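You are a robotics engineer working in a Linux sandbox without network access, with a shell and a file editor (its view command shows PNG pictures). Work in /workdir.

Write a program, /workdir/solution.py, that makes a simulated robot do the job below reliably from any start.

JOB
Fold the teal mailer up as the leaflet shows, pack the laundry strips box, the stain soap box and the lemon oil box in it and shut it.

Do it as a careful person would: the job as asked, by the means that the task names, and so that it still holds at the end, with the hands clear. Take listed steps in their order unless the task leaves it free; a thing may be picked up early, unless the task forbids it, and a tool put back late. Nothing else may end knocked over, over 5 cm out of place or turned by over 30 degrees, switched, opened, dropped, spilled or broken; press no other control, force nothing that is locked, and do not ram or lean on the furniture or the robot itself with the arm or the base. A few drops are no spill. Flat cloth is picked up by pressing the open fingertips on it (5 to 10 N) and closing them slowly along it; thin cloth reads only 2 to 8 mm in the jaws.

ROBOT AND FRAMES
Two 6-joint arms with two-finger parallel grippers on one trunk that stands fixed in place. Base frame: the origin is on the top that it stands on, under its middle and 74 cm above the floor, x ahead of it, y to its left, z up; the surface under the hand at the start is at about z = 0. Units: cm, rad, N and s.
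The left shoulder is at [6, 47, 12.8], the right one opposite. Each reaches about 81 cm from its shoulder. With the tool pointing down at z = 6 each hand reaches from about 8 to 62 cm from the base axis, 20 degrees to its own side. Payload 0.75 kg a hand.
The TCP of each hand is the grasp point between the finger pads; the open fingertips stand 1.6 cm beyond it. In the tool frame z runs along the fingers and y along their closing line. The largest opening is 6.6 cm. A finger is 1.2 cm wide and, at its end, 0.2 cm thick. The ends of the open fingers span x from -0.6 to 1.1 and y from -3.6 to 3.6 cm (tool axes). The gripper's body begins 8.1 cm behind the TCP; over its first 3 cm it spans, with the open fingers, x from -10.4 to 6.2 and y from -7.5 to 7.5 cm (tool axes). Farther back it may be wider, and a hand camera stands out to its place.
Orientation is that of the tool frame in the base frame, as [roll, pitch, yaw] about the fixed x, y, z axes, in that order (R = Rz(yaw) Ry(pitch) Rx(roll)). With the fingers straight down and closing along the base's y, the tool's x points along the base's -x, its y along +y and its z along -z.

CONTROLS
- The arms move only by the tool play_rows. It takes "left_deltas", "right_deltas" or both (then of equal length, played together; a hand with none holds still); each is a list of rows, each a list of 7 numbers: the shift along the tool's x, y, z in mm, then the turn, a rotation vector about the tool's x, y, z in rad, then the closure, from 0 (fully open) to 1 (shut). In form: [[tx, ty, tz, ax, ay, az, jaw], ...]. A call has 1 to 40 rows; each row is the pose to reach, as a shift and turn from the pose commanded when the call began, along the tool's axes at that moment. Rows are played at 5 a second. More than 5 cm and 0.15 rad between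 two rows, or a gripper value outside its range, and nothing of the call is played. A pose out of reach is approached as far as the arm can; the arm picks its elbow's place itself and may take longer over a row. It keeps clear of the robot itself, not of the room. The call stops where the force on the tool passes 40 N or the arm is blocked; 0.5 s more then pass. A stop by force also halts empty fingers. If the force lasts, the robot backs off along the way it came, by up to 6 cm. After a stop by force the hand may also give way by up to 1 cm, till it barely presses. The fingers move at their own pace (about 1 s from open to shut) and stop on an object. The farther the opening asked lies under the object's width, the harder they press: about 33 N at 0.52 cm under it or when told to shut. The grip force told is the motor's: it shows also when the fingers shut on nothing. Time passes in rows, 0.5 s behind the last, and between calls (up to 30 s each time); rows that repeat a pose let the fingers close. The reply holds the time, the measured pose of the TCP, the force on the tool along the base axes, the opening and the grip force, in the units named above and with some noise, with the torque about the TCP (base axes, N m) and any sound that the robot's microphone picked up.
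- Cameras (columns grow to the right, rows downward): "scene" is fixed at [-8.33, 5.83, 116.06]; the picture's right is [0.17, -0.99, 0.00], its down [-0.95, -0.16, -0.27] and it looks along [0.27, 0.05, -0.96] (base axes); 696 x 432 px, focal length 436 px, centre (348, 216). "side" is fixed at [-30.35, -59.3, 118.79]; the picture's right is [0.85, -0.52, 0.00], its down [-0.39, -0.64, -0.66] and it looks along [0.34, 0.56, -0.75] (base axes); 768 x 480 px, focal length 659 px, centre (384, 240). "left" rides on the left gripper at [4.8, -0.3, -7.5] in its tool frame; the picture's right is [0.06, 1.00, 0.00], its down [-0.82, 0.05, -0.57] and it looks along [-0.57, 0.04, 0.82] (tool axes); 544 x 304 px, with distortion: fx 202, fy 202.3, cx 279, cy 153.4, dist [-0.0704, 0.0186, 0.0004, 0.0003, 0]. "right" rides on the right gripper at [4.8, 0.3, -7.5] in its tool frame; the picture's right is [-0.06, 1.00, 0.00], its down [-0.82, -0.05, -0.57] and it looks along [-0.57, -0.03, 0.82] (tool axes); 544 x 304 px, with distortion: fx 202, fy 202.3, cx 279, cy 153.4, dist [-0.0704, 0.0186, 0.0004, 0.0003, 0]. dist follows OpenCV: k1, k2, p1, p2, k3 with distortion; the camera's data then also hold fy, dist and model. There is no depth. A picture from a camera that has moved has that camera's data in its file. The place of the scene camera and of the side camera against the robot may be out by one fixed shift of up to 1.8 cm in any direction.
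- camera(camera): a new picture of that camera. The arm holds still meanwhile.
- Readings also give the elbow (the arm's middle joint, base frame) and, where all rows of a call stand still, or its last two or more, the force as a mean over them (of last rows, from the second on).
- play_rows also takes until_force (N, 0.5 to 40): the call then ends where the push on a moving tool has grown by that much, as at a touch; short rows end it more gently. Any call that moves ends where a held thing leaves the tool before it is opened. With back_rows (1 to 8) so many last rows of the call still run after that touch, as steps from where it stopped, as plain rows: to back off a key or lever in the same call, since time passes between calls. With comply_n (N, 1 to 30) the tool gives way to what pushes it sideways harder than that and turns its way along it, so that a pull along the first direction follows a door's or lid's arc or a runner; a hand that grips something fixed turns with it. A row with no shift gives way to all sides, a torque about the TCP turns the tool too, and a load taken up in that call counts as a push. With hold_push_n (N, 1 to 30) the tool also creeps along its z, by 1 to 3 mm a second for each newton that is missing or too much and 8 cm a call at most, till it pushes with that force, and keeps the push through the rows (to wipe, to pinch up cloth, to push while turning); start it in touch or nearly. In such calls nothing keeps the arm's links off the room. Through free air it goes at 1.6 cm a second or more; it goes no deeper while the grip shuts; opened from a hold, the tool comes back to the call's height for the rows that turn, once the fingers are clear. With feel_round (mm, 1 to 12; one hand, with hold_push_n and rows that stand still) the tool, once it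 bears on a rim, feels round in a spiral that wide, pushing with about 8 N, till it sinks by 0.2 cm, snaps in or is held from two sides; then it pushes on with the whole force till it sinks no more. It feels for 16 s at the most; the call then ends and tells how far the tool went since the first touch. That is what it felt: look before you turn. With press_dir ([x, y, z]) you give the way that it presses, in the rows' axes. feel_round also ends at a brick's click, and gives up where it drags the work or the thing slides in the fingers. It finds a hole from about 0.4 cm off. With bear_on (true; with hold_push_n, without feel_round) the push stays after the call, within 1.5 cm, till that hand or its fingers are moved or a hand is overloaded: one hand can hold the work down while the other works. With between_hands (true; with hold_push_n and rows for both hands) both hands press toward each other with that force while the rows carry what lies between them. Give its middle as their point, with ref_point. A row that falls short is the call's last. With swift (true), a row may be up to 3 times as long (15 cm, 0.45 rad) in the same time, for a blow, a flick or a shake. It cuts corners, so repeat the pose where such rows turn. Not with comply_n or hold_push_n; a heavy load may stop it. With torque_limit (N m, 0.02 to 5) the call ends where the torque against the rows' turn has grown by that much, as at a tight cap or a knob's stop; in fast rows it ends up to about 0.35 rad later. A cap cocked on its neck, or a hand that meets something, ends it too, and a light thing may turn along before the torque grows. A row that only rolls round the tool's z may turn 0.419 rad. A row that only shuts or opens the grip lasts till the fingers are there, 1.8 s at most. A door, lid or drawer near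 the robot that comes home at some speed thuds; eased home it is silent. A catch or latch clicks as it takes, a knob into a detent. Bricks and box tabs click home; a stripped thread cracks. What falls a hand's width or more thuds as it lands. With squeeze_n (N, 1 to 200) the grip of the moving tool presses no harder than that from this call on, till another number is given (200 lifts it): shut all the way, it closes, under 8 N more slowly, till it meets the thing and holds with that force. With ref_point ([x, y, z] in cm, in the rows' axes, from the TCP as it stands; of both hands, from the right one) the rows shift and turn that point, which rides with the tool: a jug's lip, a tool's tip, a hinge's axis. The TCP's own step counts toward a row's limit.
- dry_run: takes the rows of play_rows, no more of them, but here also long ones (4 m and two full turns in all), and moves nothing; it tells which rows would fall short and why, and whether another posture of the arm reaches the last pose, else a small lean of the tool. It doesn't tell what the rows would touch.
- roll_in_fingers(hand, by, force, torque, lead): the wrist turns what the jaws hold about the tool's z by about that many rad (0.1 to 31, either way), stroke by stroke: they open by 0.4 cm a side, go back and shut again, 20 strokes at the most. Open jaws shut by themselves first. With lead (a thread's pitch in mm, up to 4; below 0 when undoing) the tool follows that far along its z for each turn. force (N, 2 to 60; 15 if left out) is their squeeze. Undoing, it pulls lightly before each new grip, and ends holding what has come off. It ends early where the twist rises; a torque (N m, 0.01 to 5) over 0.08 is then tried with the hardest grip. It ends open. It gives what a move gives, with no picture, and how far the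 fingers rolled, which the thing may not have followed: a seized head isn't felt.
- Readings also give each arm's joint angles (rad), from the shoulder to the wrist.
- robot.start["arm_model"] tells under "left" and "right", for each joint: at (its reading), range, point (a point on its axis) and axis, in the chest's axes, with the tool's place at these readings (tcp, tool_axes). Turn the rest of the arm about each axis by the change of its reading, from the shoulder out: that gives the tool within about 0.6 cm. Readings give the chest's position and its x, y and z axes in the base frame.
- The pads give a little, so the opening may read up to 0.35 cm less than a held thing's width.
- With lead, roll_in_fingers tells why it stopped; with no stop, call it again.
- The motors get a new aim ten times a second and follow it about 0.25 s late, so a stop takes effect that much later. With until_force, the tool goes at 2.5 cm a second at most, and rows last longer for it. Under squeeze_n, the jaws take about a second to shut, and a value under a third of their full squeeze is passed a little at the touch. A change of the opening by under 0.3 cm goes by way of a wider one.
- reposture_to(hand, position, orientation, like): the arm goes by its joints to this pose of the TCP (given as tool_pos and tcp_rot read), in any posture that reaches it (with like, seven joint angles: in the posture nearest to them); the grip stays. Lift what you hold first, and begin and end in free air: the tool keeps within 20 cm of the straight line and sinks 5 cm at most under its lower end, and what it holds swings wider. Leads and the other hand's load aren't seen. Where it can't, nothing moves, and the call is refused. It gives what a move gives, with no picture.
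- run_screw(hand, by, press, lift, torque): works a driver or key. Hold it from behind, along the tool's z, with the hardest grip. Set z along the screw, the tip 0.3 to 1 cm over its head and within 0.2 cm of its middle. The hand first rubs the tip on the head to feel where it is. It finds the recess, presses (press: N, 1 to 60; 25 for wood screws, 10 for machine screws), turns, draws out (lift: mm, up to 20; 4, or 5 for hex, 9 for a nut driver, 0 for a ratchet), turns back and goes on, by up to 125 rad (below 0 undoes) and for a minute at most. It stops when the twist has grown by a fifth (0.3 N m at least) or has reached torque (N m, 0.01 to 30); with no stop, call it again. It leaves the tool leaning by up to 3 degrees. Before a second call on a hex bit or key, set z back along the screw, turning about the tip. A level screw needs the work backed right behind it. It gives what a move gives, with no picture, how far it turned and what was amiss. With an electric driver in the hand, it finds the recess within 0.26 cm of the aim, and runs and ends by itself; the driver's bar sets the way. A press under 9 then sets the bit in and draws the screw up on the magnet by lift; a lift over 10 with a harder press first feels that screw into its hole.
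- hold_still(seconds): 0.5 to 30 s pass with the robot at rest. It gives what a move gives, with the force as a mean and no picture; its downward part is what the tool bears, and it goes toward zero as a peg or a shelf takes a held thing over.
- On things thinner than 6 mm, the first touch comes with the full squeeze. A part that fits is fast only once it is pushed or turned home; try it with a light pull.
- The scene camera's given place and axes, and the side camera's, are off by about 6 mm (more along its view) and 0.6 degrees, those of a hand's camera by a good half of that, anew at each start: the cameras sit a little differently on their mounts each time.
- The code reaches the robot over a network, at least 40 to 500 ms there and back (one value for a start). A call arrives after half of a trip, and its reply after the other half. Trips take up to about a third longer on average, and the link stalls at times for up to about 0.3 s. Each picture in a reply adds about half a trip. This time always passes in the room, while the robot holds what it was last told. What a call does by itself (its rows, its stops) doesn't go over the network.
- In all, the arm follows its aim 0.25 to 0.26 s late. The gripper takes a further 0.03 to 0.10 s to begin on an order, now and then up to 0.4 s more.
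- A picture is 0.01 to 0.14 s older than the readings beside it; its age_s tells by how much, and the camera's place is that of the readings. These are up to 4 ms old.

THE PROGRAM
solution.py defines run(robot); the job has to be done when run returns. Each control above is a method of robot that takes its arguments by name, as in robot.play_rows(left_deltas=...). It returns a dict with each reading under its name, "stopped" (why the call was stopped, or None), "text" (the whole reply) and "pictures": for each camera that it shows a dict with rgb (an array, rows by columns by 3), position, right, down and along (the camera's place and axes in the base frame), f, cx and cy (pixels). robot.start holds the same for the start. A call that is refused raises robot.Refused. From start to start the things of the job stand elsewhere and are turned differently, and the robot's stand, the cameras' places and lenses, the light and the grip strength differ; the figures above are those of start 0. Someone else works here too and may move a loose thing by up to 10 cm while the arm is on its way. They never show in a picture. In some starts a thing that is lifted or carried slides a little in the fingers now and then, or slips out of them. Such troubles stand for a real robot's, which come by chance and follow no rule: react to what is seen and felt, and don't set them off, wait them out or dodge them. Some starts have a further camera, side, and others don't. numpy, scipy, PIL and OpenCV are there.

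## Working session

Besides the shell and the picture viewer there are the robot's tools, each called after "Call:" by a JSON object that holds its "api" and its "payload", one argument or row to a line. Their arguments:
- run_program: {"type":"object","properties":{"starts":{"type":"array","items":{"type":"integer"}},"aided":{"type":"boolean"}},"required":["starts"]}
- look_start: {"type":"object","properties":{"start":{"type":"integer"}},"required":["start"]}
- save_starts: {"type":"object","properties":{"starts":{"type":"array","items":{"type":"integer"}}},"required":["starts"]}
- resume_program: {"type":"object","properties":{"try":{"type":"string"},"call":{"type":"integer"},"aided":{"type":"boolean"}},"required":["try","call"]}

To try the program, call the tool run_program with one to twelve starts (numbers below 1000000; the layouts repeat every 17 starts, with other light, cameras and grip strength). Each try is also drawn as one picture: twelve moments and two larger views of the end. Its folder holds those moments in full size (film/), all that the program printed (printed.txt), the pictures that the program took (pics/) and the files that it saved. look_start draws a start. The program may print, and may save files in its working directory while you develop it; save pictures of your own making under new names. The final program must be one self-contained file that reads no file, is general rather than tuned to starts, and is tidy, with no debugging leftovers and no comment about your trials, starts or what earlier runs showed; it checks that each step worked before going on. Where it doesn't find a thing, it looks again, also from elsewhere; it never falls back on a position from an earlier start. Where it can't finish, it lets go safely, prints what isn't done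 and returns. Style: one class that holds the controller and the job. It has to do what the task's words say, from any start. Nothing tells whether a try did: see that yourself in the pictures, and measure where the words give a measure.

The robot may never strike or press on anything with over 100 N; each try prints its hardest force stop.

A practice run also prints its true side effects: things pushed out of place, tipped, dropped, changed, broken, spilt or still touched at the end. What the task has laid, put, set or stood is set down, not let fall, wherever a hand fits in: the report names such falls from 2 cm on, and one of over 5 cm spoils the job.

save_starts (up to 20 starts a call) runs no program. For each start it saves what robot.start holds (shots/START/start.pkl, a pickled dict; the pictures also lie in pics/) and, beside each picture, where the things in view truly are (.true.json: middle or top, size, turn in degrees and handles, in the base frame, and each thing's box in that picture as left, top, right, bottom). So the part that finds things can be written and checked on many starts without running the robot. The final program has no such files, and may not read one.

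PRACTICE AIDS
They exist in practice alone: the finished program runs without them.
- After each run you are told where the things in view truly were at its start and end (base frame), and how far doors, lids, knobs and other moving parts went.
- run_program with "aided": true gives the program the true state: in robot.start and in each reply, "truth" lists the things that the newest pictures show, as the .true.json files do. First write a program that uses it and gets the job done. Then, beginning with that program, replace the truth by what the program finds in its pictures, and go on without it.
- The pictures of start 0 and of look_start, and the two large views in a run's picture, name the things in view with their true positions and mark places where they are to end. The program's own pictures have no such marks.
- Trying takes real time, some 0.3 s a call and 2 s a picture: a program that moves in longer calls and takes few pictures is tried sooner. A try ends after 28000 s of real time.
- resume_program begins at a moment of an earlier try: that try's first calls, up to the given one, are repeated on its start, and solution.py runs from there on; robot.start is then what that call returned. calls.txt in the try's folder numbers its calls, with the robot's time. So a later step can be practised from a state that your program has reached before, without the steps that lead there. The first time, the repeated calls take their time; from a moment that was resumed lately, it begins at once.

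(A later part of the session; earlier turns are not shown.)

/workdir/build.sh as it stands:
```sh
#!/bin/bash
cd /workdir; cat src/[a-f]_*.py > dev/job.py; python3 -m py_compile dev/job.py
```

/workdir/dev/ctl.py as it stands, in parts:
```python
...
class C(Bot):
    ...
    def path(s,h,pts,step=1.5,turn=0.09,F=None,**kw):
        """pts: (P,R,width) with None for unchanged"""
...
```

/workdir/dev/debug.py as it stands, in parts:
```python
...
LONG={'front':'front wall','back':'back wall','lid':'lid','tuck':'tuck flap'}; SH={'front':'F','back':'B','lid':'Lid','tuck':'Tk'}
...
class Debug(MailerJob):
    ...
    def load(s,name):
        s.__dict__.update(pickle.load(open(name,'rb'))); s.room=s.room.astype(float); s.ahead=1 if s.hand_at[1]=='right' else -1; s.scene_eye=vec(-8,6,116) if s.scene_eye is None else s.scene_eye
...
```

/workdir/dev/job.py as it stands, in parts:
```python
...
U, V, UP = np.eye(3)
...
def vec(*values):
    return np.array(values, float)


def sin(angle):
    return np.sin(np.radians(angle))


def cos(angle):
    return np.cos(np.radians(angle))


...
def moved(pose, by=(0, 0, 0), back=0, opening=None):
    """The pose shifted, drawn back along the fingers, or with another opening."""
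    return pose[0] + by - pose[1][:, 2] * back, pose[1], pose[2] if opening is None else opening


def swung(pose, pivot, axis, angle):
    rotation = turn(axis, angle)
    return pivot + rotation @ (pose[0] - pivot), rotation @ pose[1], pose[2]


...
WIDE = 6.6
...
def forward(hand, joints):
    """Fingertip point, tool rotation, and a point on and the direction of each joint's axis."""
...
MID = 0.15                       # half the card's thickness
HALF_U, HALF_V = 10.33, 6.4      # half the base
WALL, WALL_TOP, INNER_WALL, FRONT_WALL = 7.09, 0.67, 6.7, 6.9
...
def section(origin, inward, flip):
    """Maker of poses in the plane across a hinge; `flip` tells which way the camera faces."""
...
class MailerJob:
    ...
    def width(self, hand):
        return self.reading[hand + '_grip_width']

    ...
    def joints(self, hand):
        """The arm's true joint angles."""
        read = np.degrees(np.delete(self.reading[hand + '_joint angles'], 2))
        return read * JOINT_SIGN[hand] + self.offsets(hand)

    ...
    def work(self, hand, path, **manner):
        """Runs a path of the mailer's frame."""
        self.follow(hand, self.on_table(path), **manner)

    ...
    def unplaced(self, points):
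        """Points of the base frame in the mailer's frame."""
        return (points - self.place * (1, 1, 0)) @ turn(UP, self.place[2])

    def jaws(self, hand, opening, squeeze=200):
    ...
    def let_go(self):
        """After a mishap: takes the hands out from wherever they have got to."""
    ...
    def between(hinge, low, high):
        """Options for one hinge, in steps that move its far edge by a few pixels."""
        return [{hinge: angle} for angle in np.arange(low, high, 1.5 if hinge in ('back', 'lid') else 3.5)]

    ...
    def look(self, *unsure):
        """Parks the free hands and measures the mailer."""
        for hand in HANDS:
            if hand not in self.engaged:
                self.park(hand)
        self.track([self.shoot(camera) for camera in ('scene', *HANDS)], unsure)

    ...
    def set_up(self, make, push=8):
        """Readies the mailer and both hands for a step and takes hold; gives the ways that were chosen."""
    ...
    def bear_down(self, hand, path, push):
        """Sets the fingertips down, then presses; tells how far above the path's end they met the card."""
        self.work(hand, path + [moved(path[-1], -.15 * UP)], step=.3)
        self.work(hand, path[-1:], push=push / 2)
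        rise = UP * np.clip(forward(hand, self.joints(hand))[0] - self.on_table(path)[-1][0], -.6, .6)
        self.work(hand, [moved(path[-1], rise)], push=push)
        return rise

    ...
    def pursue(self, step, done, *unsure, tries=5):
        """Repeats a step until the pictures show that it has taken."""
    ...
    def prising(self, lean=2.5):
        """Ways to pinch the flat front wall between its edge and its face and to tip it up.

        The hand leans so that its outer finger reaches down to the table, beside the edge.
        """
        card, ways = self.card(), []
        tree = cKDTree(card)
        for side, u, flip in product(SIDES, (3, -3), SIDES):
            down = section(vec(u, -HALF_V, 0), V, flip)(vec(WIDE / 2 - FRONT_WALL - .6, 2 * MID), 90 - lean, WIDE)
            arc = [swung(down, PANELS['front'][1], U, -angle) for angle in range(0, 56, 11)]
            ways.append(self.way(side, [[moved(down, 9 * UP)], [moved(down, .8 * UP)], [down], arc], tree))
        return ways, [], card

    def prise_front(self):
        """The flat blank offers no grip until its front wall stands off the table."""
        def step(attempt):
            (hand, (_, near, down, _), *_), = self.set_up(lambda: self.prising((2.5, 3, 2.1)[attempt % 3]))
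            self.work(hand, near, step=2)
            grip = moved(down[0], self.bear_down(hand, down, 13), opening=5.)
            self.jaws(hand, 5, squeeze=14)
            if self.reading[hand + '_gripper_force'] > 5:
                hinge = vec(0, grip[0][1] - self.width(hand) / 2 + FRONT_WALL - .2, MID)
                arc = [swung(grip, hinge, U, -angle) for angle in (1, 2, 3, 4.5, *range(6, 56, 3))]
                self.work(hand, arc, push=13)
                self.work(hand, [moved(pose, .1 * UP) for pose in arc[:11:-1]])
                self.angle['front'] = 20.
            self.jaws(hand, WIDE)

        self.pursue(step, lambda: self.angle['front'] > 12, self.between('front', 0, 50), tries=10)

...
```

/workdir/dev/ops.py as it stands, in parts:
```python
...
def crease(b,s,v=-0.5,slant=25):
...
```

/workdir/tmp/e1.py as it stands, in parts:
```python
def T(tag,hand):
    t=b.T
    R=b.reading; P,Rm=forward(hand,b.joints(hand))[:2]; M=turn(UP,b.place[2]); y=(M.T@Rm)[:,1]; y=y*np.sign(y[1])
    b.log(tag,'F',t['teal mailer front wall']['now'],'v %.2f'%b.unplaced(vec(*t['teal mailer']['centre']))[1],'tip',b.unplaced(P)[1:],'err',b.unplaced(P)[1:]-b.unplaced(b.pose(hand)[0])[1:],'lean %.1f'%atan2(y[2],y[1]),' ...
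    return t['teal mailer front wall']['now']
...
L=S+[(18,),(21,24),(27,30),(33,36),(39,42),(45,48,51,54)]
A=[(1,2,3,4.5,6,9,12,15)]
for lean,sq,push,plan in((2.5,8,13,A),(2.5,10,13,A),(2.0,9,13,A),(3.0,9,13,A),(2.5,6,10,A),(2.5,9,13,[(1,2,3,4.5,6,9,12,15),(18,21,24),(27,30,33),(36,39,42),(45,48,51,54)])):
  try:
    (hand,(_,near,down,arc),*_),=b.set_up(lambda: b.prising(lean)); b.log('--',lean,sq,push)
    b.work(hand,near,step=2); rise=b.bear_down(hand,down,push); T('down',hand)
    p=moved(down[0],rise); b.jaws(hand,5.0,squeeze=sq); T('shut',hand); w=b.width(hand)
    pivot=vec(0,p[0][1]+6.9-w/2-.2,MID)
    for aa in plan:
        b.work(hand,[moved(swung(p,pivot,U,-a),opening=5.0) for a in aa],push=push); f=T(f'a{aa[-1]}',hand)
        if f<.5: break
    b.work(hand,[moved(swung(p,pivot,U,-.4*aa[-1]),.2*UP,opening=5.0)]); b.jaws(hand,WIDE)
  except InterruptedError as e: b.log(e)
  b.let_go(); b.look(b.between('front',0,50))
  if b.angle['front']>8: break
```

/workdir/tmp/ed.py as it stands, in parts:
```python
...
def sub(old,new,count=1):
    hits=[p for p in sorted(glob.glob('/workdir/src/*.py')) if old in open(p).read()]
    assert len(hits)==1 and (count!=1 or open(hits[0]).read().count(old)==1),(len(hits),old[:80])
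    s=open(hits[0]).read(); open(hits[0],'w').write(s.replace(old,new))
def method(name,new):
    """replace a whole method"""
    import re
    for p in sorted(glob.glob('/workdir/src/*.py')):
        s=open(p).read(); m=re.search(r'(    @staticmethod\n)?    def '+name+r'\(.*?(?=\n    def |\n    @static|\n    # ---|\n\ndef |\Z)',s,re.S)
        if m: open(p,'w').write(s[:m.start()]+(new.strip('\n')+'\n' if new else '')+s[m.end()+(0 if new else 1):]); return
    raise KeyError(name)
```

```bash
cd /workdir; python - <<'EOF'
s=open('tmp/e1.py').read()
i=s.index('S=[(1.5')
s=s[:i]+'''A=[(1,2,3,4.5,6,9,12,15)]
L=[(1,2,3,4.5,6,9,12,15),(18,21,24),(27,30,33),(36,39,42),(45,48,51,54)]
for lean,sq,push,plan in((2.5,14,13,A),(3.0,14,13,A),(2.0,14,13,A),(2.5,20,17,A),(2.7,16,15,L)):
  try:
    (hand,(_,near,down,arc),*_),=b.set_up(lambda: b.prising(4.5)); b.log('--',lean,sq,push)
    b.work(hand,near,step=2)
    toe=down[0][0]+vec(0,-3.3*cos(4.5),-3.3*sin(4.5)); d0=moved(down[0],-toe[2]*UP); toe[2]=0
    rise=b.bear_down(hand,[d0],5); T('down',hand)
    p=moved(d0,rise+1.2*V); toe=toe+rise+1.2*V; b.work(hand,[p],push=4,step=.3); T('in',hand)
    p=swung(p,toe,U,lean-4.5); b.work(hand,[p],push=push/2);  b.work(hand,[p],push=push); T('press',hand)
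    b.jaws(hand,5.0,squeeze=sq); T('shut',hand); w=b.width(hand)
    p=moved(p,V*(b.unplaced(forward(hand,b.joints(hand))[0])-p[0]))
    pivot=vec(0,p[0][1]+6.9-w/2-.1,MID)
    for aa in plan:
        b.work(hand,[moved(swung(p,pivot,U,-a),opening=5.0) for a in aa],push=push); f=T(f'a{aa[-1]}',hand)
        if f<.5: break
    b.work(hand,[moved(swung(p,pivot,U,-.4*aa[-1]),.2*UP,opening=5.0)]); b.jaws(hand,WIDE)
  except InterruptedError as e: b.log(e)
  b.let_go(); b.look(b.between('front',0,50))
  if b.angle['front']>8: break
'''
open('tmp/e1.py','w').write(s)
EOF
python - <<'EOF'
import sys; sys.path.insert(0,'/workdir/dev')
from job import *
down = section(vec(3, -HALF_V, 0), V, 1)(vec(WIDE / 2 - FRONT_WALL - .6, 2 * MID), 90 - 4.5, WIDE)
print(down); print(swung(down,vec(0,0,0),U,-2)[1])
EOF
```

```text
(array([  3. , -10.6,   0.3]), array([[-1.        ,  0.        ,  0.        ],
       [ 0.        ,  0.99691733,  0.0784591 ],
       [ 0.        ,  0.0784591 , -0.99691733]]), 6.6)
[[-1.          0.          0.        ]
 [ 0.          0.99904822  0.04361939]
 [ 0.          0.04361939 -0.99904822]]
```

Call:
{"api": "resume_program", "payload": {
  "try": "059_start3",
  "call": 70,
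  "aided": true
}}

```text
start 3: the program ran to its end; ended at 320 s after 113 calls; force stops 0; side effects: none; picture: runs/065_start3/film.png
truly, at the start (base frame, cm): teal mailer middle [6.5, 22.9, 0.2], turned -78.0 degrees; laundry strips box middle [26.9, -7.0, 1.7], turned -23.0 degrees; teal mailer inside top [6.9, 23.0, 0.3], turned -78.0 degrees; stain soap box middle [23.4, -15.4, 1.8], turned -23.0 degrees; lemon oil box middle [20.1, -23.2, 1.8], turned -23.0 degrees; small black board middle [23.5, -15.1, 0.5], turned -23.0 degrees; teal mailer tuck flap middle [35.0, 28.9, 0.2], turned to -0.0 degrees (shut 90.0, open 0.0); teal mailer lid middle [25.8, 27.0, 0.2], turned to -0.0 degrees (shut 90.0, open 0.0); teal mailer left lid wing middle [23.4, 38.6, 0.2], turned to 0.0 degrees (shut 90.0, open 0.0); teal mailer right lid wing middle [28.3, 15.4, 0.2], turned to 0.0 degrees (shut 90.0, open 0.0); teal mailer back wall middle [16.2, 24.9, 0.2], turned to -0.0 degrees (shut 90.0, open 0.0); teal mailer right inner wall middle [10.9, 1.7, 0.2], turned to 0.0 degrees (shut 90.0, open 0.0); teal mailer right back ear middle [18.7, 12.3, 0.2], turned to 0.0 degrees (shut 90.0, open 0.0); teal mailer right wall top middle [10.2, 5.5, 0.2], turned to 0.0 degrees (shut 90.0, open 0.0); teal mailer left back ear middle [13.4, 37.5, 0.2], turned to 0.0 degrees (shut 90.0, open 0.0); teal mailer right outer wall middle [9.4, 9.3, 0.2], turned to 0.0 degrees (shut 90.0, open 0.0)
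truly, at the end (base frame, cm): teal mailer middle [29.4, 26.9, 0.2], turned -98.0 degrees; laundry strips box middle [27.0, -7.0, 1.7], turned -23.0 degrees; teal mailer inside top [29.8, 26.9, 0.3], turned -98.0 degrees; stain soap box middle [23.4, -15.4, 1.8], turned -23.0 degrees; lemon oil box middle [20.1, -23.2, 1.8], turned -23.0 degrees; teal mailer left outer wall middle [31.3, 40.7, 0.2], turned to 0.0 degrees (shut 90.0, open 0.0); teal mailer left wall top middle [31.9, 44.5, 0.2], turned to 0.0 degrees (shut 90.0, open 0.0); teal mailer left inner wall middle [32.4, 48.3, 0.2], turned to 0.0 degrees (shut 90.0, open 0.0); teal mailer left back ear middle [40.9, 38.3, 0.2], turned to 0.2 degrees (shut 90.0, open 0.0); teal mailer left front ear middle [21.5, 41.1, 0.2], turned to 0.2 degrees (shut 90.0, open 0.0); teal mailer right inner wall middle [26.3, 5.5, 0.2], turned to -0.0 degrees (shut 90.0, open 0.0); teal mailer right wall top middle [26.9, 9.3, 0.2], turned to 0.0 degrees (shut 90.0, open 0.0); teal mailer right outer wall middle [27.4, 13.2, 0.2], turned to 0.0 degrees (shut 90.0, open 0.0); teal mailer right back ear middle [37.3, 12.8, 0.2], turned to 0.2 degrees (shut 90.0, open 0.0); teal mailer back wall middle [39.2, 25.5, 0.2], turned to -0.0 degrees (shut 90.0, open 0.0); teal mailer front wall middle [19.6, 28.3, 0.2], turned to 0.0 degrees (shut 90.0, open 0.0)
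truly, parts that move: teal mailer tuck flap turns from 90 (shut) to 0 (open) degrees: -0 at the start, -0 to -0 on the way, -0 at the end; teal mailer lid turns from 90 (shut) to 0 (open) degrees: -0 at the start, -0 to -0 on the way, -0 at the end; teal mailer left lid wing turns from 90 (shut) to 0 (open) degrees: 0 at the start, 0 to 0 on the way, 0 at the end; teal mailer right lid wing turns from 90 (shut) to 0 (open) degrees: 0 at the start, 0 to 0.2 on the way, 0.1 at the end; teal mailer back wall turns from 90 (shut) to 0 (open) degrees: -0 at the start, -0.1 to 0.1 on the way, -0 at the end; teal mailer right inner wall turns from 90 (shut) to 0 (open) degrees: 0 at the start, 0 to 0 on the way, -0 at the end; teal mailer right back ear turns from 90 (shut) to 0 (open) degrees: 0 at the start, 0 to 0.2 on the way, 0.2 at the end; teal mailer right wall top turns from 90 (shut) to 0 (open) degrees: 0 at the start, 0 to 0 on the way, 0 at the end
```

```bash
cd /workdir; grep -v "plan\|glance\|look" runs/065_start3/log.txt | cut -c1-150
```

```text
77 -- 2.5 14 13
81 down F 0.1 v 0.54 tip [-10.63   0.21] err [-0.03  0.  ] lean 4.5 f [1. 1. 2.] w 6.61 g 0.0
82 in F 0.1 v 0.54 tip [-10.6    0.15] err [-1.2  -0.06] lean 3.4 f [-12. -16.  25.] w 6.62 g 0.2
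84 press F 0.0 v 1.35 tip [-9.73  0.08] err [-0.34 -0.01] lean 1.9 f [-2. -5. 16.] w 6.52 g 0.0
85 shut F 0.0 v 1.35 tip [-9.49  0.14] err [-0.09  0.05] lean 2.2 f [-1. -4. 13.] w 6.05 g 12.3
86 a15 F 0.0 v 0.90 tip [-9.45  0.81] err [-0.08 -0.26] lean -12.6 f [-1. -1.  4.] w 4.99 g 0.0
99 -- 3.0 14 13
103 down F 0.0 v 0.61 tip [-10.65   0.23] err [-0.05 -0.01] lean 4.7 f [5. 2. 0.] w 6.54 g 0.0
104 in F 0.0 v 0.61 tip [-10.42   0.18] err [-1.02 -0.06] lean 3.6 f [ -5. -13.  15.] w 6.62 g 0.6
106 press F 0.0 v 1.01 tip [-9.67  0.09] err [-0.27 -0.07] lean 2.5 f [-1. -3. 12.] w 6.53 g 0.0
107 shut F 0.1 v 1.11 tip [-9.63  0.11] err [-0.23 -0.05] lean 2.5 f [-2. -5. 12.] w 6.36 g 12.7
108 a15 F 14.5 v 1.11 tip [-9.61  1.09] err [-0.11 -0.  ] lean -12.0 f [-5. -4. 16.] w 6.07 g 12.0
121 -- 2.0 14 13
125 down F -0.4 v 0.59 tip [-10.71   0.18] err [-0.11 -0.02] lean 4.4 f [ 1. -1. 11.] w 6.6 g 0.3
126 in F -0.4 v 0.59 tip [-10.61   0.12] err [-1.21 -0.08] lean 3.4 f [ -6. -14.  17.] w 6.61 g 0.9
128 press F 0.0 v 1.28 tip [-9.79  0.16] err [-0.4  0.1] lean 1.7 f [-2. -7. 17.] w 6.5 g 0.0
129 shut F 0.0 v 1.28 tip [-9.54  0.11] err [-0.15  0.05] lean 1.7 f [-2. -5. 16.] w 6.0 g 12.9
130 a15 F 0.0 v 1.16 tip [-9.45  0.87] err [-0.01 -0.18] lean -13.1 f [0. 0. 6.] w 5.01 g 0.1
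143 -- 2.5 20 17
147 down F 0.0 v 0.55 tip [-10.63   0.2 ] err [-0.03  0.  ] lean 4.4 f [4. 1. 2.] w 6.57 g 0.0
148 in F 0.0 v 0.55 tip [-10.6    0.14] err [-1.2  -0.06] lean 3.3 f [ -6. -15.  18.] w 6.58 g 0.4
150 press F 0.0 v 1.32 tip [-9.74  0.14] err [-0.35  0.05] lean 2.1 f [-0. -6. 17.] w 6.52 g 0.1
151 shut F 0.2 v 1.32 tip [-9.54  0.13] err [-0.15  0.05] lean 2.0 f [-3. -5. 16.] w 6.02 g 15.6
152 a15 F 0.0 v 0.99 tip [-9.37  0.82] err [ 0.06 -0.25] lean -12.5 f [-0. -1.  8.] w 5.0 g 0.0
165 -- 2.7 16 15
169 down F 0.0 v 0.55 tip [-10.61   0.22] err [-0.01  0.01] lean 4.8 f [1. 1. 5.] w 6.59 g 0.1
170 in F 0.0 v 0.55 tip [-10.52   0.17] err [-1.12 -0.04] lean 3.5 f [ -7. -14.  17.] w 6.6 g 0.1
172 press F 0.0 v 1.14 tip [-9.81  0.12] err [-0.42  0.02] lean 2.4 f [-1. -6. 17.] w 6.5 g 0.0
173 shut F 0.0 v 1.14 tip [-9.65  0.13] err [-0.26  0.02] lean 2.5 f [ 0. -4. 17.] w 6.06 g 14.1
174 a15 F 0.1 v 1.14 tip [-9.77  0.82] err [-0.23 -0.26] lean -12.5 f [ 1. -2.  8.] w 5.2 g 0.1
183 cpu 8
```

```bash
cd /workdir; python - <<'EOF'
s=open('tmp/e1.py').read()
i=s.index('A=[(1,2')
s=s[:i]+'''A=[(3,4.5,6,9,12,15)]
L=[(3,4.5,6,9,12,15),(18,21,24),(27,30,33),(36,39,42),(45,48,51,54)]
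for gap,lean,s1,sq,push,plan in((.3,3.0,5,14,13,A),(.3,2.5,14,14,13,A),(.3,3.4,4,14,13,A),(.6,3.0,5,14,13,A),(.3,3.0,5,16,15,L)):
  try:
    (hand,(_,near,down,arc),*_),=b.set_up(lambda: b.prising(lean)); b.log('--',gap,lean,s1,sq,push)
    near=[moved(near[0],(.6-gap)*V)]; down=[moved(down[0],(.6-gap)*V)]
    b.work(hand,near,step=2); rise=b.bear_down(hand,down,push); T('down',hand)
    p=moved(down[0],rise); b.jaws(hand,5.0,squeeze=s1); T('shut',hand); w=b.width(hand)
    pivot=vec(0,p[0][1]+6.9-w/2-.2,MID)
    b.work(hand,[moved(swung(p,pivot,U,-a),opening=5.0) for a in (.5,1,1.5)],push=push); T('a1.5',hand)
    b.jaws(hand,5.0,squeeze=sq); T('shut2',hand)
    for aa in plan:
        b.work(hand,[moved(swung(p,pivot,U,-a),opening=5.0) for a in aa],push=push); f=T(f'a{aa[-1]}',hand)
        if f<.5: break
    b.work(hand,[moved(swung(p,pivot,U,-.4*aa[-1]),.2*UP,opening=5.0)]); b.jaws(hand,WIDE)
  except InterruptedError as e: b.log(e)
  b.let_go(); b.look(b.between('front',0,50))
  if b.angle['front']>8: break
'''
open('tmp/e1.py','w').write(s)
EOF
```

```text
(no output)
```

Call:
{"api": "resume_program", "payload": {
  "try": "059_start3",
  "call": 70,
  "aided": true
}}

```text
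start 3: the program ran to its end; ended at 313 s after 108 calls; force stops 0; side effects: none; picture: runs/066_start3/film.png
truly, at the start (base frame, cm): teal mailer middle [6.5, 22.9, 0.2], turned -78.0 degrees; laundry strips box middle [26.9, -7.0, 1.7], turned -23.0 degrees; teal mailer inside top [6.9, 23.0, 0.3], turned -78.0 degrees; stain soap box middle [23.4, -15.4, 1.8], turned -23.0 degrees; lemon oil box middle [20.1, -23.2, 1.8], turned -23.0 degrees; small black board middle [23.5, -15.1, 0.5], turned -23.0 degrees; teal mailer tuck flap middle [35.0, 28.9, 0.2], turned to -0.0 degrees (shut 90.0, open 0.0); teal mailer lid middle [25.8, 27.0, 0.2], turned to -0.0 degrees (shut 90.0, open 0.0); teal mailer left lid wing middle [23.4, 38.6, 0.2], turned to 0.0 degrees (shut 90.0, open 0.0); teal mailer right lid wing middle [28.3, 15.4, 0.2], turned to 0.0 degrees (shut 90.0, open 0.0); teal mailer back wall middle [16.2, 24.9, 0.2], turned to -0.0 degrees (shut 90.0, open 0.0); teal mailer right inner wall middle [10.9, 1.7, 0.2], turned to 0.0 degrees (shut 90.0, open 0.0); teal mailer right back ear middle [18.7, 12.3, 0.2], turned to 0.0 degrees (shut 90.0, open 0.0); teal mailer right wall top middle [10.2, 5.5, 0.2], turned to 0.0 degrees (shut 90.0, open 0.0); teal mailer left back ear middle [13.4, 37.5, 0.2], turned to 0.0 degrees (shut 90.0, open 0.0); teal mailer right outer wall middle [9.4, 9.3, 0.2], turned to 0.0 degrees (shut 90.0, open 0.0)
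truly, at the end (base frame, cm): teal mailer middle [26.1, 25.9, 0.2], turned -101.0 degrees; laundry strips box middle [27.0, -7.0, 1.7], turned -23.0 degrees; teal mailer inside top [26.5, 25.8, 0.3], turned -101.0 degrees; stain soap box middle [23.4, -15.4, 1.8], turned -23.0 degrees; lemon oil box middle [20.1, -23.2, 1.8], turned -23.0 degrees; teal mailer left outer wall middle [28.7, 39.5, 0.2], turned to 0.0 degrees (shut 90.0, open 0.0); teal mailer left wall top middle [29.4, 43.3, 0.2], turned to 0.0 degrees (shut 90.0, open 0.0); teal mailer left inner wall middle [30.2, 47.1, 0.2], turned to 0.0 degrees (shut 90.0, open 0.0); teal mailer left back ear middle [38.2, 36.7, 0.2], turned to 0.3 degrees (shut 90.0, open 0.0); teal mailer left front ear middle [18.9, 40.3, 0.2], turned to 0.1 degrees (shut 90.0, open 0.0); teal mailer right inner wall middle [22.1, 4.6, 0.2], turned to -0.0 degrees (shut 90.0, open 0.0); teal mailer right wall top middle [22.8, 8.4, 0.2], turned to -0.0 degrees (shut 90.0, open 0.0); teal mailer right back ear middle [33.4, 11.4, 0.2], turned to 0.2 degrees (shut 90.0, open 0.0); teal mailer right outer wall middle [23.5, 12.2, 0.2], turned to 0.0 degrees (shut 90.0, open 0.0); teal mailer back wall middle [35.9, 24.0, 0.2], turned to -0.0 degrees (shut 90.0, open 0.0); teal mailer front wall middle [16.4, 27.7, 0.2], turned to 0.0 degrees (shut 90.0, open 0.0)
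truly, parts that move: teal mailer tuck flap turns from 90 (shut) to 0 (open) degrees: -0 at the start, -0 to -0 on the way, -0 at the end; teal mailer lid turns from 90 (shut) to 0 (open) degrees: -0 at the start, -0 to -0 on the way, -0 at the end; teal mailer left lid wing turns from 90 (shut) to 0 (open) degrees: 0 at the start, 0 to 0 on the way, 0 at the end; teal mailer right lid wing turns from 90 (shut) to 0 (open) degrees: 0 at the start, 0 to 0.2 on the way, 0.2 at the end; teal mailer back wall turns from 90 (shut) to 0 (open) degrees: -0 at the start, -0 to 0.2 on the way, -0 at the end; teal mailer right inner wall turns from 90 (shut) to 0 (open) degrees: 0 at the start, 0 to 0 on the way, -0 at the end; teal mailer right back ear turns from 90 (shut) to 0 (open) degrees: 0 at the start, 0 to 0.2 on the way, 0.2 at the end; teal mailer right wall top turns from 90 (shut) to 0 (open) degrees: 0 at the start, 0 to 0 on the way, -0 at the end
```

```bash
cd /workdir; grep -v "plan\|glance\|look" runs/066_start3/log.txt | cut -c1-150
```

```text
77 -- 0.3 3.0 5 14 13
81 down F 0.1 v 0.54 tip [-10.31   0.12] err [-0.01 -0.  ] lean 3.1 f [-1. -1. 19.] w 6.61 g 0.0
82 shut F 0.0 v 0.44 tip [-10.46   0.09] err [-0.16 -0.03] lean 2.7 f [-2. -3. 24.] w 6.24 g 3.8
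83 a1.5 F 0.0 v 0.44 tip [-10.38   0.19] err [-0.09 -0.02] lean 1.2 f [-6. -4. 15.] w 6.08 g 5.3
84 shut2 F 0.0 v 0.44 tip [-10.4    0.14] err [-0.1  -0.07] lean 1.2 f [-5. -5. 14.] w 6.06 g 12.5
85 a15 F 0.0 v 0.35 tip [-10.2    0.79] err [-0.01 -0.25] lean -12.2 f [-3. -2.  6.] w 5.01 g 0.0
98 -- 0.3 2.5 14 14 13
102 down F 0.0 v 0.52 tip [-10.33   0.08] err [-0.03 -0.04] lean 2.6 f [-1. -2. 20.] w 6.59 g 0.0
103 shut F 0.0 v 0.42 tip [-10.29   0.08] err [ 0.01 -0.04] lean 2.6 f [ 1. -0. 19.] w 6.26 g 13.1
104 a1.5 F 1.6 v 0.52 tip [-10.28   0.22] err [0.02 0.01] lean 1.1 f [-3. -3. 13.] w 6.23 g 13.3
105 shut2 F 1.7 v 0.52 tip [-10.3    0.17] err [ 0.   -0.04] lean 1.0 f [-3. -2. 14.] w 6.23 g 12.4
106 a15 F 14.7 v 0.52 tip [-10.13   1.08] err [0.06 0.04] lean -12.2 f [-3. -4. 16.] w 6.25 g 12.9
119 -- 0.3 3.4 4 14 13
123 down F -0.5 v 0.57 tip [-10.32   0.12] err [-0.02  0.  ] lean 3.3 f [-2. -1. 20.] w 6.57 g 0.2
124 shut F 0.0 v 0.38 tip [-10.61   0.09] err [-0.31 -0.03] lean 3.0 f [-4. -5. 30.] w 5.92 g 2.2
125 a1.5 F 0.0 v 0.38 tip [-10.61   0.12] err [-0.31 -0.1 ] lean 1.5 f [-5. -7. 16.] w 5.9 g 1.9
126 shut2 F 0.0 v 0.38 tip [-10.57   0.16] err [-0.27 -0.06] lean 1.5 f [-5. -5. 14.] w 5.84 g 12.9
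127 a15 F 11.8 v 0.38 tip [-10.43   1.06] err [-0.25 -0.03] lean -11.5 f [-5. -6. 18.] w 5.83 g 12.6
140 -- 0.6 3.0 5 14 13
144 down F -0.2 v 0.52 tip [-10.73   0.12] err [-0.13 -0.  ] lean 2.9 f [-2. -2. 20.] w 6.57 g 0.1
145 shut F 0.0 v 0.44 tip [-10.86   0.12] err [-0.26 -0.  ] lean 2.8 f [-4. -4. 25.] w 6.25 g 5.4
146 a1.5 F 0.0 v 0.44 tip [-10.61   0.17] err [-0.01 -0.05] lean 1.2 f [-5. -3. 16.] w 5.77 g 5.1
147 shut2 F 0.0 v 0.44 tip [-10.64   0.17] err [-0.04 -0.05] lean 1.1 f [-2. -3. 13.] w 5.73 g 12.8
148 a15 F 4.5 v 0.34 tip [-10.52   1.01] err [-0.03 -0.04] lean -11.8 f [-2. -2.  1.] w 5.37 g 0.1
161 -- 0.3 3.0 5 16 15
165 down F 0.0 v 0.61 tip [-10.39   0.07] err [-0.09 -0.06] lean 2.8 f [-3. -2. 24.] w 6.59 g 0.1
166 shut F 0.0 v 0.52 tip [-10.45   0.12] err [-0.15 -0.01] lean 2.8 f [-3. -4. 30.] w 6.44 g 3.8
167 a1.5 F 0.2 v 0.52 tip [-10.36   0.14] err [-0.06 -0.08] lean 1.5 f [-5. -4. 15.] w 6.24 g 6.0
168 shut2 F 0.0 v 0.52 tip [-10.39   0.15] err [-0.09 -0.07] lean 1.2 f [-4. -4. 15.] w 6.08 g 15.9
169 a15 F 0.0 v 0.42 tip [-10.33   0.81] err [-0.15 -0.22] lean -12.3 f [-3. -2.  9.] w 5.15 g 0.0
178 cpu 7
```

```bash
cd /workdir; cat tmp/ed.py; cat > tmp/p.py <<'EOF'
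from ed import *
sub("vec(WIDE / 2 - FRONT_WALL - .6, 2 * MID)","vec(WIDE / 2 - FRONT_WALL - .3, 2 * MID)")
sub("[[moved(down, 9 * UP)], [moved(down, .8 * UP)], [down], arc]","[[moved(down, 9 * UP)], [down], arc]")
method('prise_front','''    def span_front(self, hand, grip):
        """Pinches the flat front wall with the inner finger close to the crease, where it hinders least.

        Gives the pose of the pinch and a point on the crease.
        """
        for left in range(4, -1, -1):
            self.work(hand, [moved(grip, .7 * UP)], step=2)
            grip = moved(grip, self.bear_down(hand, [grip], 14))
            self.jaws(hand, 5, squeeze=15)
            pinched = self.reading[hand + '_gripper_force'] > 7
            edge = self.unplaced(forward(hand, self.joints(hand))[0])[1] - self.width(hand) / 2 - .08
            if pinched and self.width(hand) > (6.15 if left > 1 else 5.7):
                return moved(grip, opening=5.), vec(0, edge + FRONT_WALL, MID)
            self.work(hand, [moved(grip, .6 * UP, opening=5.)])
            self.jaws(hand, WIDE)
            grip = moved(grip, V * (edge + WIDE / 2 - .15 - grip[0][1] if pinched else -.3))
        raise InterruptedError('the front wall was not pinched')

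    def prise_front(self):
        """The flat blank offers no grip until its front wall stands off the table."""
        def step(attempt):
            (hand, (_, (down,), _), *_), = self.set_up(lambda: self.prising((2.5, 2.1, 2.9)[attempt % 3]))
            grip, hinge = self.span_front(hand, down)
            arc = [swung(grip, hinge, U, -angle) for angle in (1, 2, 3, 4.5, *range(6, 56, 3))]
            self.work(hand, arc, push=14)
            self.work(hand, [moved(pose, .1 * UP) for pose in arc[:11:-1]])
            self.angle['front'] = 20.
            self.jaws(hand, WIDE)

        self.pursue(step, lambda: self.angle['front'] > 12, self.between('front', 0, 50), tries=10)
''')
EOF
cd tmp && python p.py && cd .. && ./build.sh; cat > dev/cfg.json <<'EOF'
{"cheat":8,"verbose":1,"jobs":[{"at":["059_start3",70],"cp":1,"last":1}]}
EOF
```

```text
import glob
def sub(old,new,count=1):
    hits=[p for p in sorted(glob.glob('/workdir/src/*.py')) if old in open(p).read()]
    assert len(hits)==1 and (count!=1 or open(hits[0]).read().count(old)==1),(len(hits),old[:80])
    s=open(hits[0]).read(); open(hits[0],'w').write(s.replace(old,new))
def method(name,new):
    """replace a whole method"""
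    import re
    for p in sorted(glob.glob('/workdir/src/*.py')):
        s=open(p).read(); m=re.search(r'(    @staticmethod\n)?    def '+name+r'\(.*?(?=\n    def |\n    @static|\n    # ---|\n\ndef |\Z)',s,re.S)
        if m: open(p,'w').write(s[:m.start()]+(new.strip('\n')+'\n' if new else '')+s[m.end()+(0 if new else 1):]); return
    raise KeyError(name)
```

Call:
{"api": "resume_program", "payload": {
  "try": "059_start3",
  "call": 70,
  "aided": true
}}

```text
start 3: the program ran to its end; ended at 160 s after 22 calls; force stops 0; side effects: none; picture: runs/067_start3/film.png
truly, at the start (base frame, cm): teal mailer middle [6.5, 22.9, 0.2], turned -78.0 degrees; laundry strips box middle [26.9, -7.0, 1.7], turned -23.0 degrees; teal mailer inside top [6.9, 23.0, 0.3], turned -78.0 degrees; stain soap box middle [23.4, -15.4, 1.8], turned -23.0 degrees; lemon oil box middle [20.1, -23.2, 1.8], turned -23.0 degrees; small black board middle [23.5, -15.1, 0.5], turned -23.0 degrees; teal mailer tuck flap middle [35.0, 28.9, 0.2], turned to -0.0 degrees (shut 90.0, open 0.0); teal mailer lid middle [25.8, 27.0, 0.2], turned to -0.0 degrees (shut 90.0, open 0.0); teal mailer left lid wing middle [23.4, 38.6, 0.2], turned to 0.0 degrees (shut 90.0, open 0.0); teal mailer right lid wing middle [28.3, 15.4, 0.2], turned to 0.0 degrees (shut 90.0, open 0.0); teal mailer back wall middle [16.2, 24.9, 0.2], turned to -0.0 degrees (shut 90.0, open 0.0); teal mailer right inner wall middle [10.9, 1.7, 0.2], turned to 0.0 degrees (shut 90.0, open 0.0); teal mailer right back ear middle [18.7, 12.3, 0.2], turned to 0.0 degrees (shut 90.0, open 0.0); teal mailer right wall top middle [10.2, 5.5, 0.2], turned to 0.0 degrees (shut 90.0, open 0.0); teal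 mailer left back ear middle [13.4, 37.5, 0.2], turned to 0.0 degrees (shut 90.0, open 0.0); teal mailer right outer wall middle [9.4, 9.3, 0.2], turned to 0.0 degrees (shut 90.0, open 0.0)
truly, at the end (base frame, cm): teal mailer middle [26.5, 26.2, 0.2], turned -102.0 degrees; laundry strips box middle [27.0, -7.0, 1.7], turned -23.0 degrees; teal mailer inside top [26.9, 26.1, 0.3], turned -102.0 degrees; stain soap box middle [23.4, -15.4, 1.8], turned -23.0 degrees; lemon oil box middle [20.1, -23.2, 1.8], turned -23.0 degrees; teal mailer left outer wall middle [29.3, 39.8, 0.2], turned to 0.0 degrees (shut 90.0, open 0.0); teal mailer left wall top middle [30.1, 43.6, 0.2], turned to 0.0 degrees (shut 90.0, open 0.0); teal mailer left front ear middle [19.8, 40.7, 1.5], turned to 0.0 degrees (shut 90.0, open 0.0); teal mailer left inner wall middle [30.9, 47.3, 0.2], turned to 0.0 degrees (shut 90.0, open 0.0); teal mailer left back ear middle [38.8, 36.8, 0.2], turned to 0.2 degrees (shut 90.0, open 0.0); teal mailer right inner wall middle [22.2, 5.0, 0.2], turned to -0.0 degrees (shut 90.0, open 0.0); teal mailer right wall top middle [23.0, 8.7, 0.2], turned to -0.0 degrees (shut 90.0, open 0.0); teal mailer right back ear middle [33.6, 11.6, 0.2], turned to 0.1 degrees (shut 90.0, open 0.0); teal mailer right outer wall middle [23.7, 12.5, 0.2], turned to 0.2 degrees (shut 90.0, open 0.0); teal mailer front wall middle [17.1, 28.1, 1.5], turned to 23.3 degrees (shut 90.0, open 0.0); teal mailer back wall middle [36.3, 24.2, 0.2], turned to -0.0 degrees (shut 90.0, open 0.0)
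truly, parts that move: teal mailer tuck flap turns from 90 (shut) to 0 (open) degrees: -0 at the start, -0 to -0 on the way, -0 at the end; teal mailer lid turns from 90 (shut) to 0 (open) degrees: -0 at the start, -0 to -0 on the way, -0 at the end; teal mailer left lid wing turns from 90 (shut) to 0 (open) degrees: 0 at the start, 0 to 0 on the way, 0 at the end; teal mailer right lid wing turns from 90 (shut) to 0 (open) degrees: 0 at the start, 0 to 0.2 on the way, 0.2 at the end; teal mailer back wall turns from 90 (shut) to 0 (open) degrees: -0 at the start, -0 to -0 on the way, -0 at the end; teal mailer right inner wall turns from 90 (shut) to 0 (open) degrees: 0 at the start, 0 to 0 on the way, -0 at the end; teal mailer right back ear turns from 90 (shut) to 0 (open) degrees: 0 at the start, 0 to 0.1 on the way, 0.1 at the end; teal mailer right wall top turns from 90 (shut) to 0 (open) degrees: 0 at the start, 0 to 0 on the way, -0 at the end
```

```bash
cd /workdir; grep -v "plan\|glance" runs/067_start3/log.txt | cut -c1-150 | head -70
```

```text
73 look 25.9,26.0,-101 off 0.6,0.2,-1 
73 == 1 lift the front wall off the table  cpu 0
78      l [  3.  -10.2   0.9] err [ 0.02  0.13 -0.07] r [0.2 0.  0.1] F [1. 1. 3.] w 6.61 g 0.2
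79      l [  3.  -10.2   0.1] err [-0.02  0.06 -0.03] r [ 0.2 -0.   0. ] F [-1. -1.  5.] w 6.61 g 0.1
80      l [  2.9 -10.3   0.1] err [-0.09  0.02 -0.18] r [0.1 0.2 0. ] F [ 2.  1. -0.] w 6.61 g 0.0
81      l [  2.9 -10.3   0.1] err [-0.13 -0.   -0.04] r [ 0.1  0.2 -0.2] F [ 0. -0. 18.] w 6.61 g 0.0
83      l [ 2.9 -8.8  3.3] err [-0.07  0.05  0.2 ] r [ 0.1 -0.1  0.1] F [-5. -3. 23.] w 6.17 g 15.0
84      l [ 3.  -9.8  2.1] err [-0.02  0.06  0.01] r [ 0.1 -0.2 -0.1] F [ 2.  2. -1.] w 4.99 g 0.1
87      l [ 2.9 -6.3  9.7] err [-0.02 -0.18  0.02] r [ 0.   0.3 -0.4] F [-0.  0. -3.] w 6.59 g 0.2
92 look 26.0,26.0,-101 off 0.5,0.2,-1 F=23/23
92 The mailer is folded, packed and shut.
92 cpu 2
```

```bash
cd /workdir; cat tmp/tr.py | head -20; python tmp/calls.py 061_start2 lr 620 660 | cut -c1-140 | grep -v "repo [lr].*w 6\.[56]" | head -40; python tmp/tr.py 061_start2 620 660 | cut -c1-200 | tail -30
```

```text
import sys; sys.path.insert(0,'/workdir/dev')
from debug import *
import glob
d=glob.glob(f'/workdir/runs/{sys.argv[1]}*')[0]; C=pickle.load(open(d+'/records.pkl','rb'))[2]; a,z=int(sys.argv[2]),int(sys.argv[3]); last={}
for c in C:
    if a<=c['n']<=z:
        T={t['name']:t for t in c['reading'].get('truth') or []}; out=[]
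        for k,l in LONG.items():
            t=T.get('teal mailer '+l)
            if t and abs(t['now']-last.get(k,0))>1: out.append(f"{SH[k]}={t['now']:.0f}"); last[k]=t['now']
        m=T.get('teal mailer'); print(c['n'],m and (m['centre'],m['yaw'],m['tilt']),*out)
620 play l [-9.93  0.7   4.16] e [ 0.02  0.2  -0.04] r [ 0.1 -0.1 -0.1] F [-2. -3.  0.] w 3.52 g 0.1  
620 play r [17.49 12.23 15.62] e [ 0.04  0.12 -0.  ] r [ 0.   0.4 -0.1] F [ 0. -2. -0.] w 0.0 g 25.6  
621 play l [-9.88  0.78  4.17] e [ 0.07  0.28 -0.03] r [ 0.3 -0.3 -0.1] F [-3. -4.  0.] w 0.85 g 33.4  
621 play r [17.49 12.23 15.62] e [ 0.04  0.12 -0.  ] r [ 0.   0.4 -0.1] F [ 1. -2.  0.] w 0.0 g 25.0  
622 play l [-9.83  0.81  4.22] e [0.12 0.31 0.02] r [ 0.3 -0.3 -0.1] F [-3. -6. 12.] w 0.85 g 33.7  
622 play r [17.49 12.23 15.62] e [ 0.04  0.12 -0.  ] r [ 0.   0.4 -0.1] F [ 1. -2.  0.] w 0.0 g 25.3  
623 play l [-10.3    1.11   4.14] e [-0.35  0.61 -0.06] r [ 0.4 -0.   0.3] F [-3. -3. 11.] w 0.85 g 33.5  
623 play r [ 5.57  7.61 13.33] e [0.57 1.   0.08] r [ 0.2 -0.2 -1.2] F [ 6. -4.  2.] w 0.34 g 0.0  
624 play l [-10.25   1.15   4.21] e [-0.3   0.65  0.01] r [ 0.5 -0.   0.2] F [-3. -3. 11.] w 0.85 g 33.4  
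624 play r [ 5.46  7.52 13.29] e [0.46 0.92 0.04] r [ 0.  -0.1 -1.2] F [ 6. -2.  4.] w 0.01 g 25.7  
625 play l [-10.16   1.11   4.23] e [-0.21  0.61  0.03] r [ 0.5  1.  -0.9] F [-4. -3.  9.] w 0.85 g 32.9  
625 play r [ 6.11  8.51 13.13] e [ 1.11  1.91 -0.12] r [ 0.8 -0.2 -2. ] F [6. 1. 2.] w 6.54 g 0.0  
626 repo l [-10.16   1.11   4.23] e [-0.21  0.61  0.03] r [ 0.5  1.1 -1. ] F [-2. -2. 10.] w 0.85 g 33.0  
627 play l [-10.16   1.1    4.18] e [-0.21  0.6  -0.02] r [ 0.5  1.1 -0.9] F [-4. -2. 10.] w 0.85 g 32.9  
627 play r [13.46  8.27 16.33] e [-0.15  0.06 -0.07] r [ 0.2  0.  -0.1] F [-2.  4. -2.] w 6.62 g 0.1  
628 repo l [-10.06   1.15   4.22] e [0.11 0.05 0.05] r [ 0.2 -0.  -0.4] F [-4. -4.  2.] w 0.84 g 33.4  
629 play l [-10.13   1.23   4.26] e [0.03 0.13 0.08] r [ 0.2 -0.  -0.3] F [-3. -3.  2.] w 0.84 g 33.7  
629 play r [13.5   8.17 16.3 ] e [-0.11 -0.05 -0.09] r [ 0.  -0.1 -0. ] F [-3.  3. -1.] w 6.62 g 0.1  
630 play l [-10.15   1.27   4.19] e [0.02 0.16 0.02] r [ 0.3 -0.1 -0.1] F [-3. -2.  0.] w 3.86 g 0.0  
630 play r [13.52  8.08 16.25] e [-0.1  -0.13 -0.14] r [-0.1 -0.1  0.1] F [-2.  3. -1.] w 6.62 g 0.1  
631 play l [-10.16  -4.53  10.07] e [-0.01  0.07 -0.21] r [-0.1  0.2  0.1] F [ 3.  4. -1.] w 3.86 g 0.1  
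631 play r [13.52  8.08 16.34] e [-0.09 -0.13 -0.05] r [ 0.  -0.   0.1] F [-1.  3. -2.] w 6.62 g 0.0  
632 repo l [-16.35  -8.49  27.83] e [-0.03  0.04  0.02] r [ 0.2  0.1 -0.1] F [ 1.  0. -2.] w 3.86 g 0.1  
633 play l [-16.33  -8.54  28.14] e [-0.01 -0.01  0.34] r [ 0.2 -0.2  0.3] F [ 0.  0. -2.] w 6.54 g 0.1  
633 play r [13.55  8.03 16.36] e [-0.07 -0.19 -0.03] r [ 0.  -0.   0.1] F [-3.  3. -1.] w 6.62 g 0.1  
642 play l [-10.04  -4.53  11.31] e [-0.09  0.15 -0.14] r [0.1 0.  0.1] F [ 0. -1.  2.] w 3.45 g 0.0  
642 play r [12.97 -5.53 22.22] e [ 0.09 -0.02 -0.22] r [ 0.1 -0.4 -0.2] F [-1.  0.  2.] w 6.62 g 0.1  
643 repo l [-10.07  -4.58  11.13] e [-0.12  0.11 -0.32] r [-0.1  0.2  0.1] F [1. 1. 1.] w 3.45 g 0.0  
644 repo l [-10.07  -4.58  11.13] e [-0.12  0.11 -0.32] r [-0.1  0.2  0.1] F [1. 1. 1.] w 3.45 g 0.0  
645 repo l [-10.07  -4.58  11.13] e [-0.12  0.11 -0.32] r [-0.1  0.2  0.1] F [0. 0. 1.] w 3.45 g 0.1  
646 play l [-10.11  -4.62  11.06] e [-0.16  0.06 -0.39] r [-0.2  0.2  0.1] F [0. 1. 2.] w 3.45 g 0.0  
646 play r [17.22 10.4  16.39] e [-0.15  0.06  0.03] r [ 0.3  0.4 -0.1] F [ 1. -4.  0.] w 0.0 g 25.7  
650 play l [-9.98 -1.27  4.18] e [-0.03  0.03 -0.02] r [0.4 0.  0. ] F [-3. -3.  1.] w 3.45 g 0.0  
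650 play r [17.31 10.34 16.44] e [-0.17  0.1   0.08] r [ 0.4  0.4 -0.1] F [ 1. -3.  0.] w 0.0 g 26.2  
651 play l [-9.97 -1.18  4.16] e [-0.02  0.12 -0.04] r [ 0.5  0.  -0. ] F [-3. -4.  0.] w 0.83 g 32.8  
651 play r [17.35 10.45 16.42] e [-0.13  0.2   0.06] r [ 0.4  0.4 -0.3] F [ 1. -2.  1.] w 0.0 g 26.3  
652 play l [-9.91 -1.12  4.18] e [ 0.04  0.18 -0.02] r [ 0.5  0.  -0. ] F [-1. -2.  9.] w 0.83 g 33.2  
652 play r [17.35 10.45 16.42] e [-0.13  0.2   0.06] r [ 0.4  0.4 -0.3] F [ 1. -2. -1.] w 0.0 g 25.5  
653 play l [-9.97 -1.12  4.08] e [-0.02  0.18 -0.12] r [ 0.5 -0.1  0.7] F [-3. -3. 10.] w 0.83 g 33.3  
653 play r [ 5.2   5.43 13.06] e [ 0.2   0.23 -0.12] r [ 0.1 -0.3 -0.1] F [ 6. -4.  3.] w 0.71 g 27.3  
625 ([40.7, -4.7, 0.2], -108.0, 0) Lid=20 wR=20
626 ([40.6, -4.7, 0.2], -108.0, 0) Lid=14 wR=21
627 ([40.6, -4.7, 0.2], -108.0, 0) B=91 Lid=7 wR=16
628 ([40.7, -4.8, 0.2], -108.0, 0)
629 ([40.7, -4.8, 0.2], -108.0, 0)
630 ([40.7, -4.8, 0.2], -108.0, 0)
631 ([40.7, -4.8, 0.2], -108.0, 0)
632 ([40.7, -4.8, 0.2], -108.0, 0) Ro=90 Ri=96 eRF=90
633 ([40.7, -4.8, 0.2], -108.0, 0)
634 ([40.7, -4.8, 0.2], -108.0, 0)
635 ([40.7, -4.8, 0.2], -108.0, 0)
636 ([40.7, -4.8, 0.2], -108.0, 0)
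640 ([40.7, -4.8, 0.2], -108.0, 0)
641 ([40.7, -4.8, 0.2], -108.0, 0)
642 ([40.7, -4.8, 0.2], -108.0, 0)
643 ([40.7, -4.8, 0.2], -108.0, 0)
644 ([40.7, -4.8, 0.2], -108.0, 0)
645 ([40.7, -4.8, 0.2], -108.0, 0)
646 ([40.7, -4.8, 0.2], -108.0, 0)
650 ([40.7, -4.8, 0.2], -108.0, 0)
651 ([40.7, -4.7, 0.2], -109.0, 0)
652 ([40.7, -4.7, 0.2], -109.0, 0)
653 ([40.9, -4.7, 0.2], -108.0, 0) wR=172
654 ([40.9, -4.7, 0.2], -108.0, 0)
655 ([40.9, -4.7, 0.2], -108.0, 0) Lid=4 wR=138
656 ([40.9, -4.7, 0.2], -108.0, 0)
657 ([40.9, -4.7, 0.2], -108.0, 0) wR=95
658 ([41.0, -4.8, 0.2], -108.0, 0)
659 ([41.0, -4.8, 0.2], -108.0, 0)
660 ([41.0, -4.8, 0.2], -108.0, 0)
```

```bash
cd /workdir; python tmp/tr.py 061_start2 612 627 | cut -c1-200; python - <<'EOF'
import sys; sys.path.insert(0,'/workdir/dev')
from debug import *
R,P,C=pickle.load(open('/workdir/runs/061_start2/records.pkl','rb'))
for r in R:
    if r['ns'][-1] in(619,649,703): print(r['ns'],{SH[k]:round(v) for k,v in r['after']['angle'].items()}, {SH[k]:r['truth']['teal mailer '+l]['now'] for k,l in LONG.items() if 'teal mailer '+l in r['truth']})
EOF
```

```text
612 ([40.8, -5.2, 0.2], -105.0, 0) F=86 B=86 Lid=3 Tk=70 Lo=90 Lt=82 Li=97 eLF=90 eLB=90
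613 ([40.8, -5.2, 0.2], -105.0, 0)
614 ([40.8, -5.2, 0.2], -105.0, 0)
615 ([40.8, -5.2, 0.2], -105.0, 0) eRB=90
616 ([40.8, -5.2, 0.2], -105.0, 0)
620 ([40.8, -5.2, 0.2], -105.0, 0)
621 ([40.8, -5.2, 0.2], -105.0, 0)
622 ([40.8, -5.2, 0.2], -105.0, 0)
623 ([41.2, -4.8, 0.2], -105.0, 0) Lid=7 Tk=69 Rt=83 wR=30
624 ([41.2, -4.8, 0.2], -105.0, 0) wR=33
625 ([40.7, -4.7, 0.2], -108.0, 0) Lid=20 wR=20
626 ([40.6, -4.7, 0.2], -108.0, 0) Lid=14 wR=21
627 ([40.6, -4.7, 0.2], -108.0, 0) B=91 Lid=7 wR=16
[617, 618, 619] {'F': 86, 'B': 88, 'Lid': 2, 'Tk': 71, 'Ro': 89, 'Rt': 78, 'Ri': 91, 'eRF': 86, 'eRB': 87, 'wR': 0, 'Lo': 90, 'Lt': 75, 'Li': 96, 'eLF': 90, 'eLB': 90, 'wL': -2} {'F': 86.3, 'B': 86.0, 'Lid': 3.4, 'Tk': 70.3, 'eRB': 89.5, 'wR': 0.2, 'Lo': 89.6, 'Lt': 82.0, 'Li': 97.3, 'eLF': 89.5, 'eLB': 89.5, 'wL': 0.1}
[647, 648, 649] {'F': 87, 'B': 92, 'Lid': 7, 'Tk': 70, 'Ro': 89, 'Rt': 83, 'Ri': 90, 'eRF': 87, 'eRB': 88, 'wR': 16, 'Lo': 90, 'Lt': 82, 'Li': 95, 'eLF': 90, 'eLB': 90, 'wL': -1} {'F': 86.3, 'B': 91.1, 'Lid': 6.9, 'Tk': 68.8, 'Rt': 83.0, 'eRF': 89.6, 'wR': 16.4, 'Lo': 89.7, 'Lt': 82.4, 'Li': 97.0, 'eLF': 89.6, 'eLB': 89.6, 'wL': 0.1}
[701, 702, 703] {'F': 87, 'B': 93, 'Lid': 3, 'Tk': 69, 'Ro': 88, 'Rt': 75, 'Ri': 89, 'eRF': 85, 'eRB': 87, 'wR': 95, 'Lo': 85, 'Lt': 80, 'Li': 93, 'eLF': 90, 'eLB': 90, 'wL': -2} {'F': 86.2, 'B': 91.0, 'Lid': 3.9, 'Tk': 68.8, 'Ro': 89.6, 'Rt': 83.3, 'Ri': 96.1, 'eRF': 89.6, 'eRB': 89.6, 'wR': 94.4, 'Lo': 89.7, 'Lt': 82.5, 'Li': 96.9, 'eLF': 89.6, 'eLB': 89.6, 'wL': 0.1}
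```

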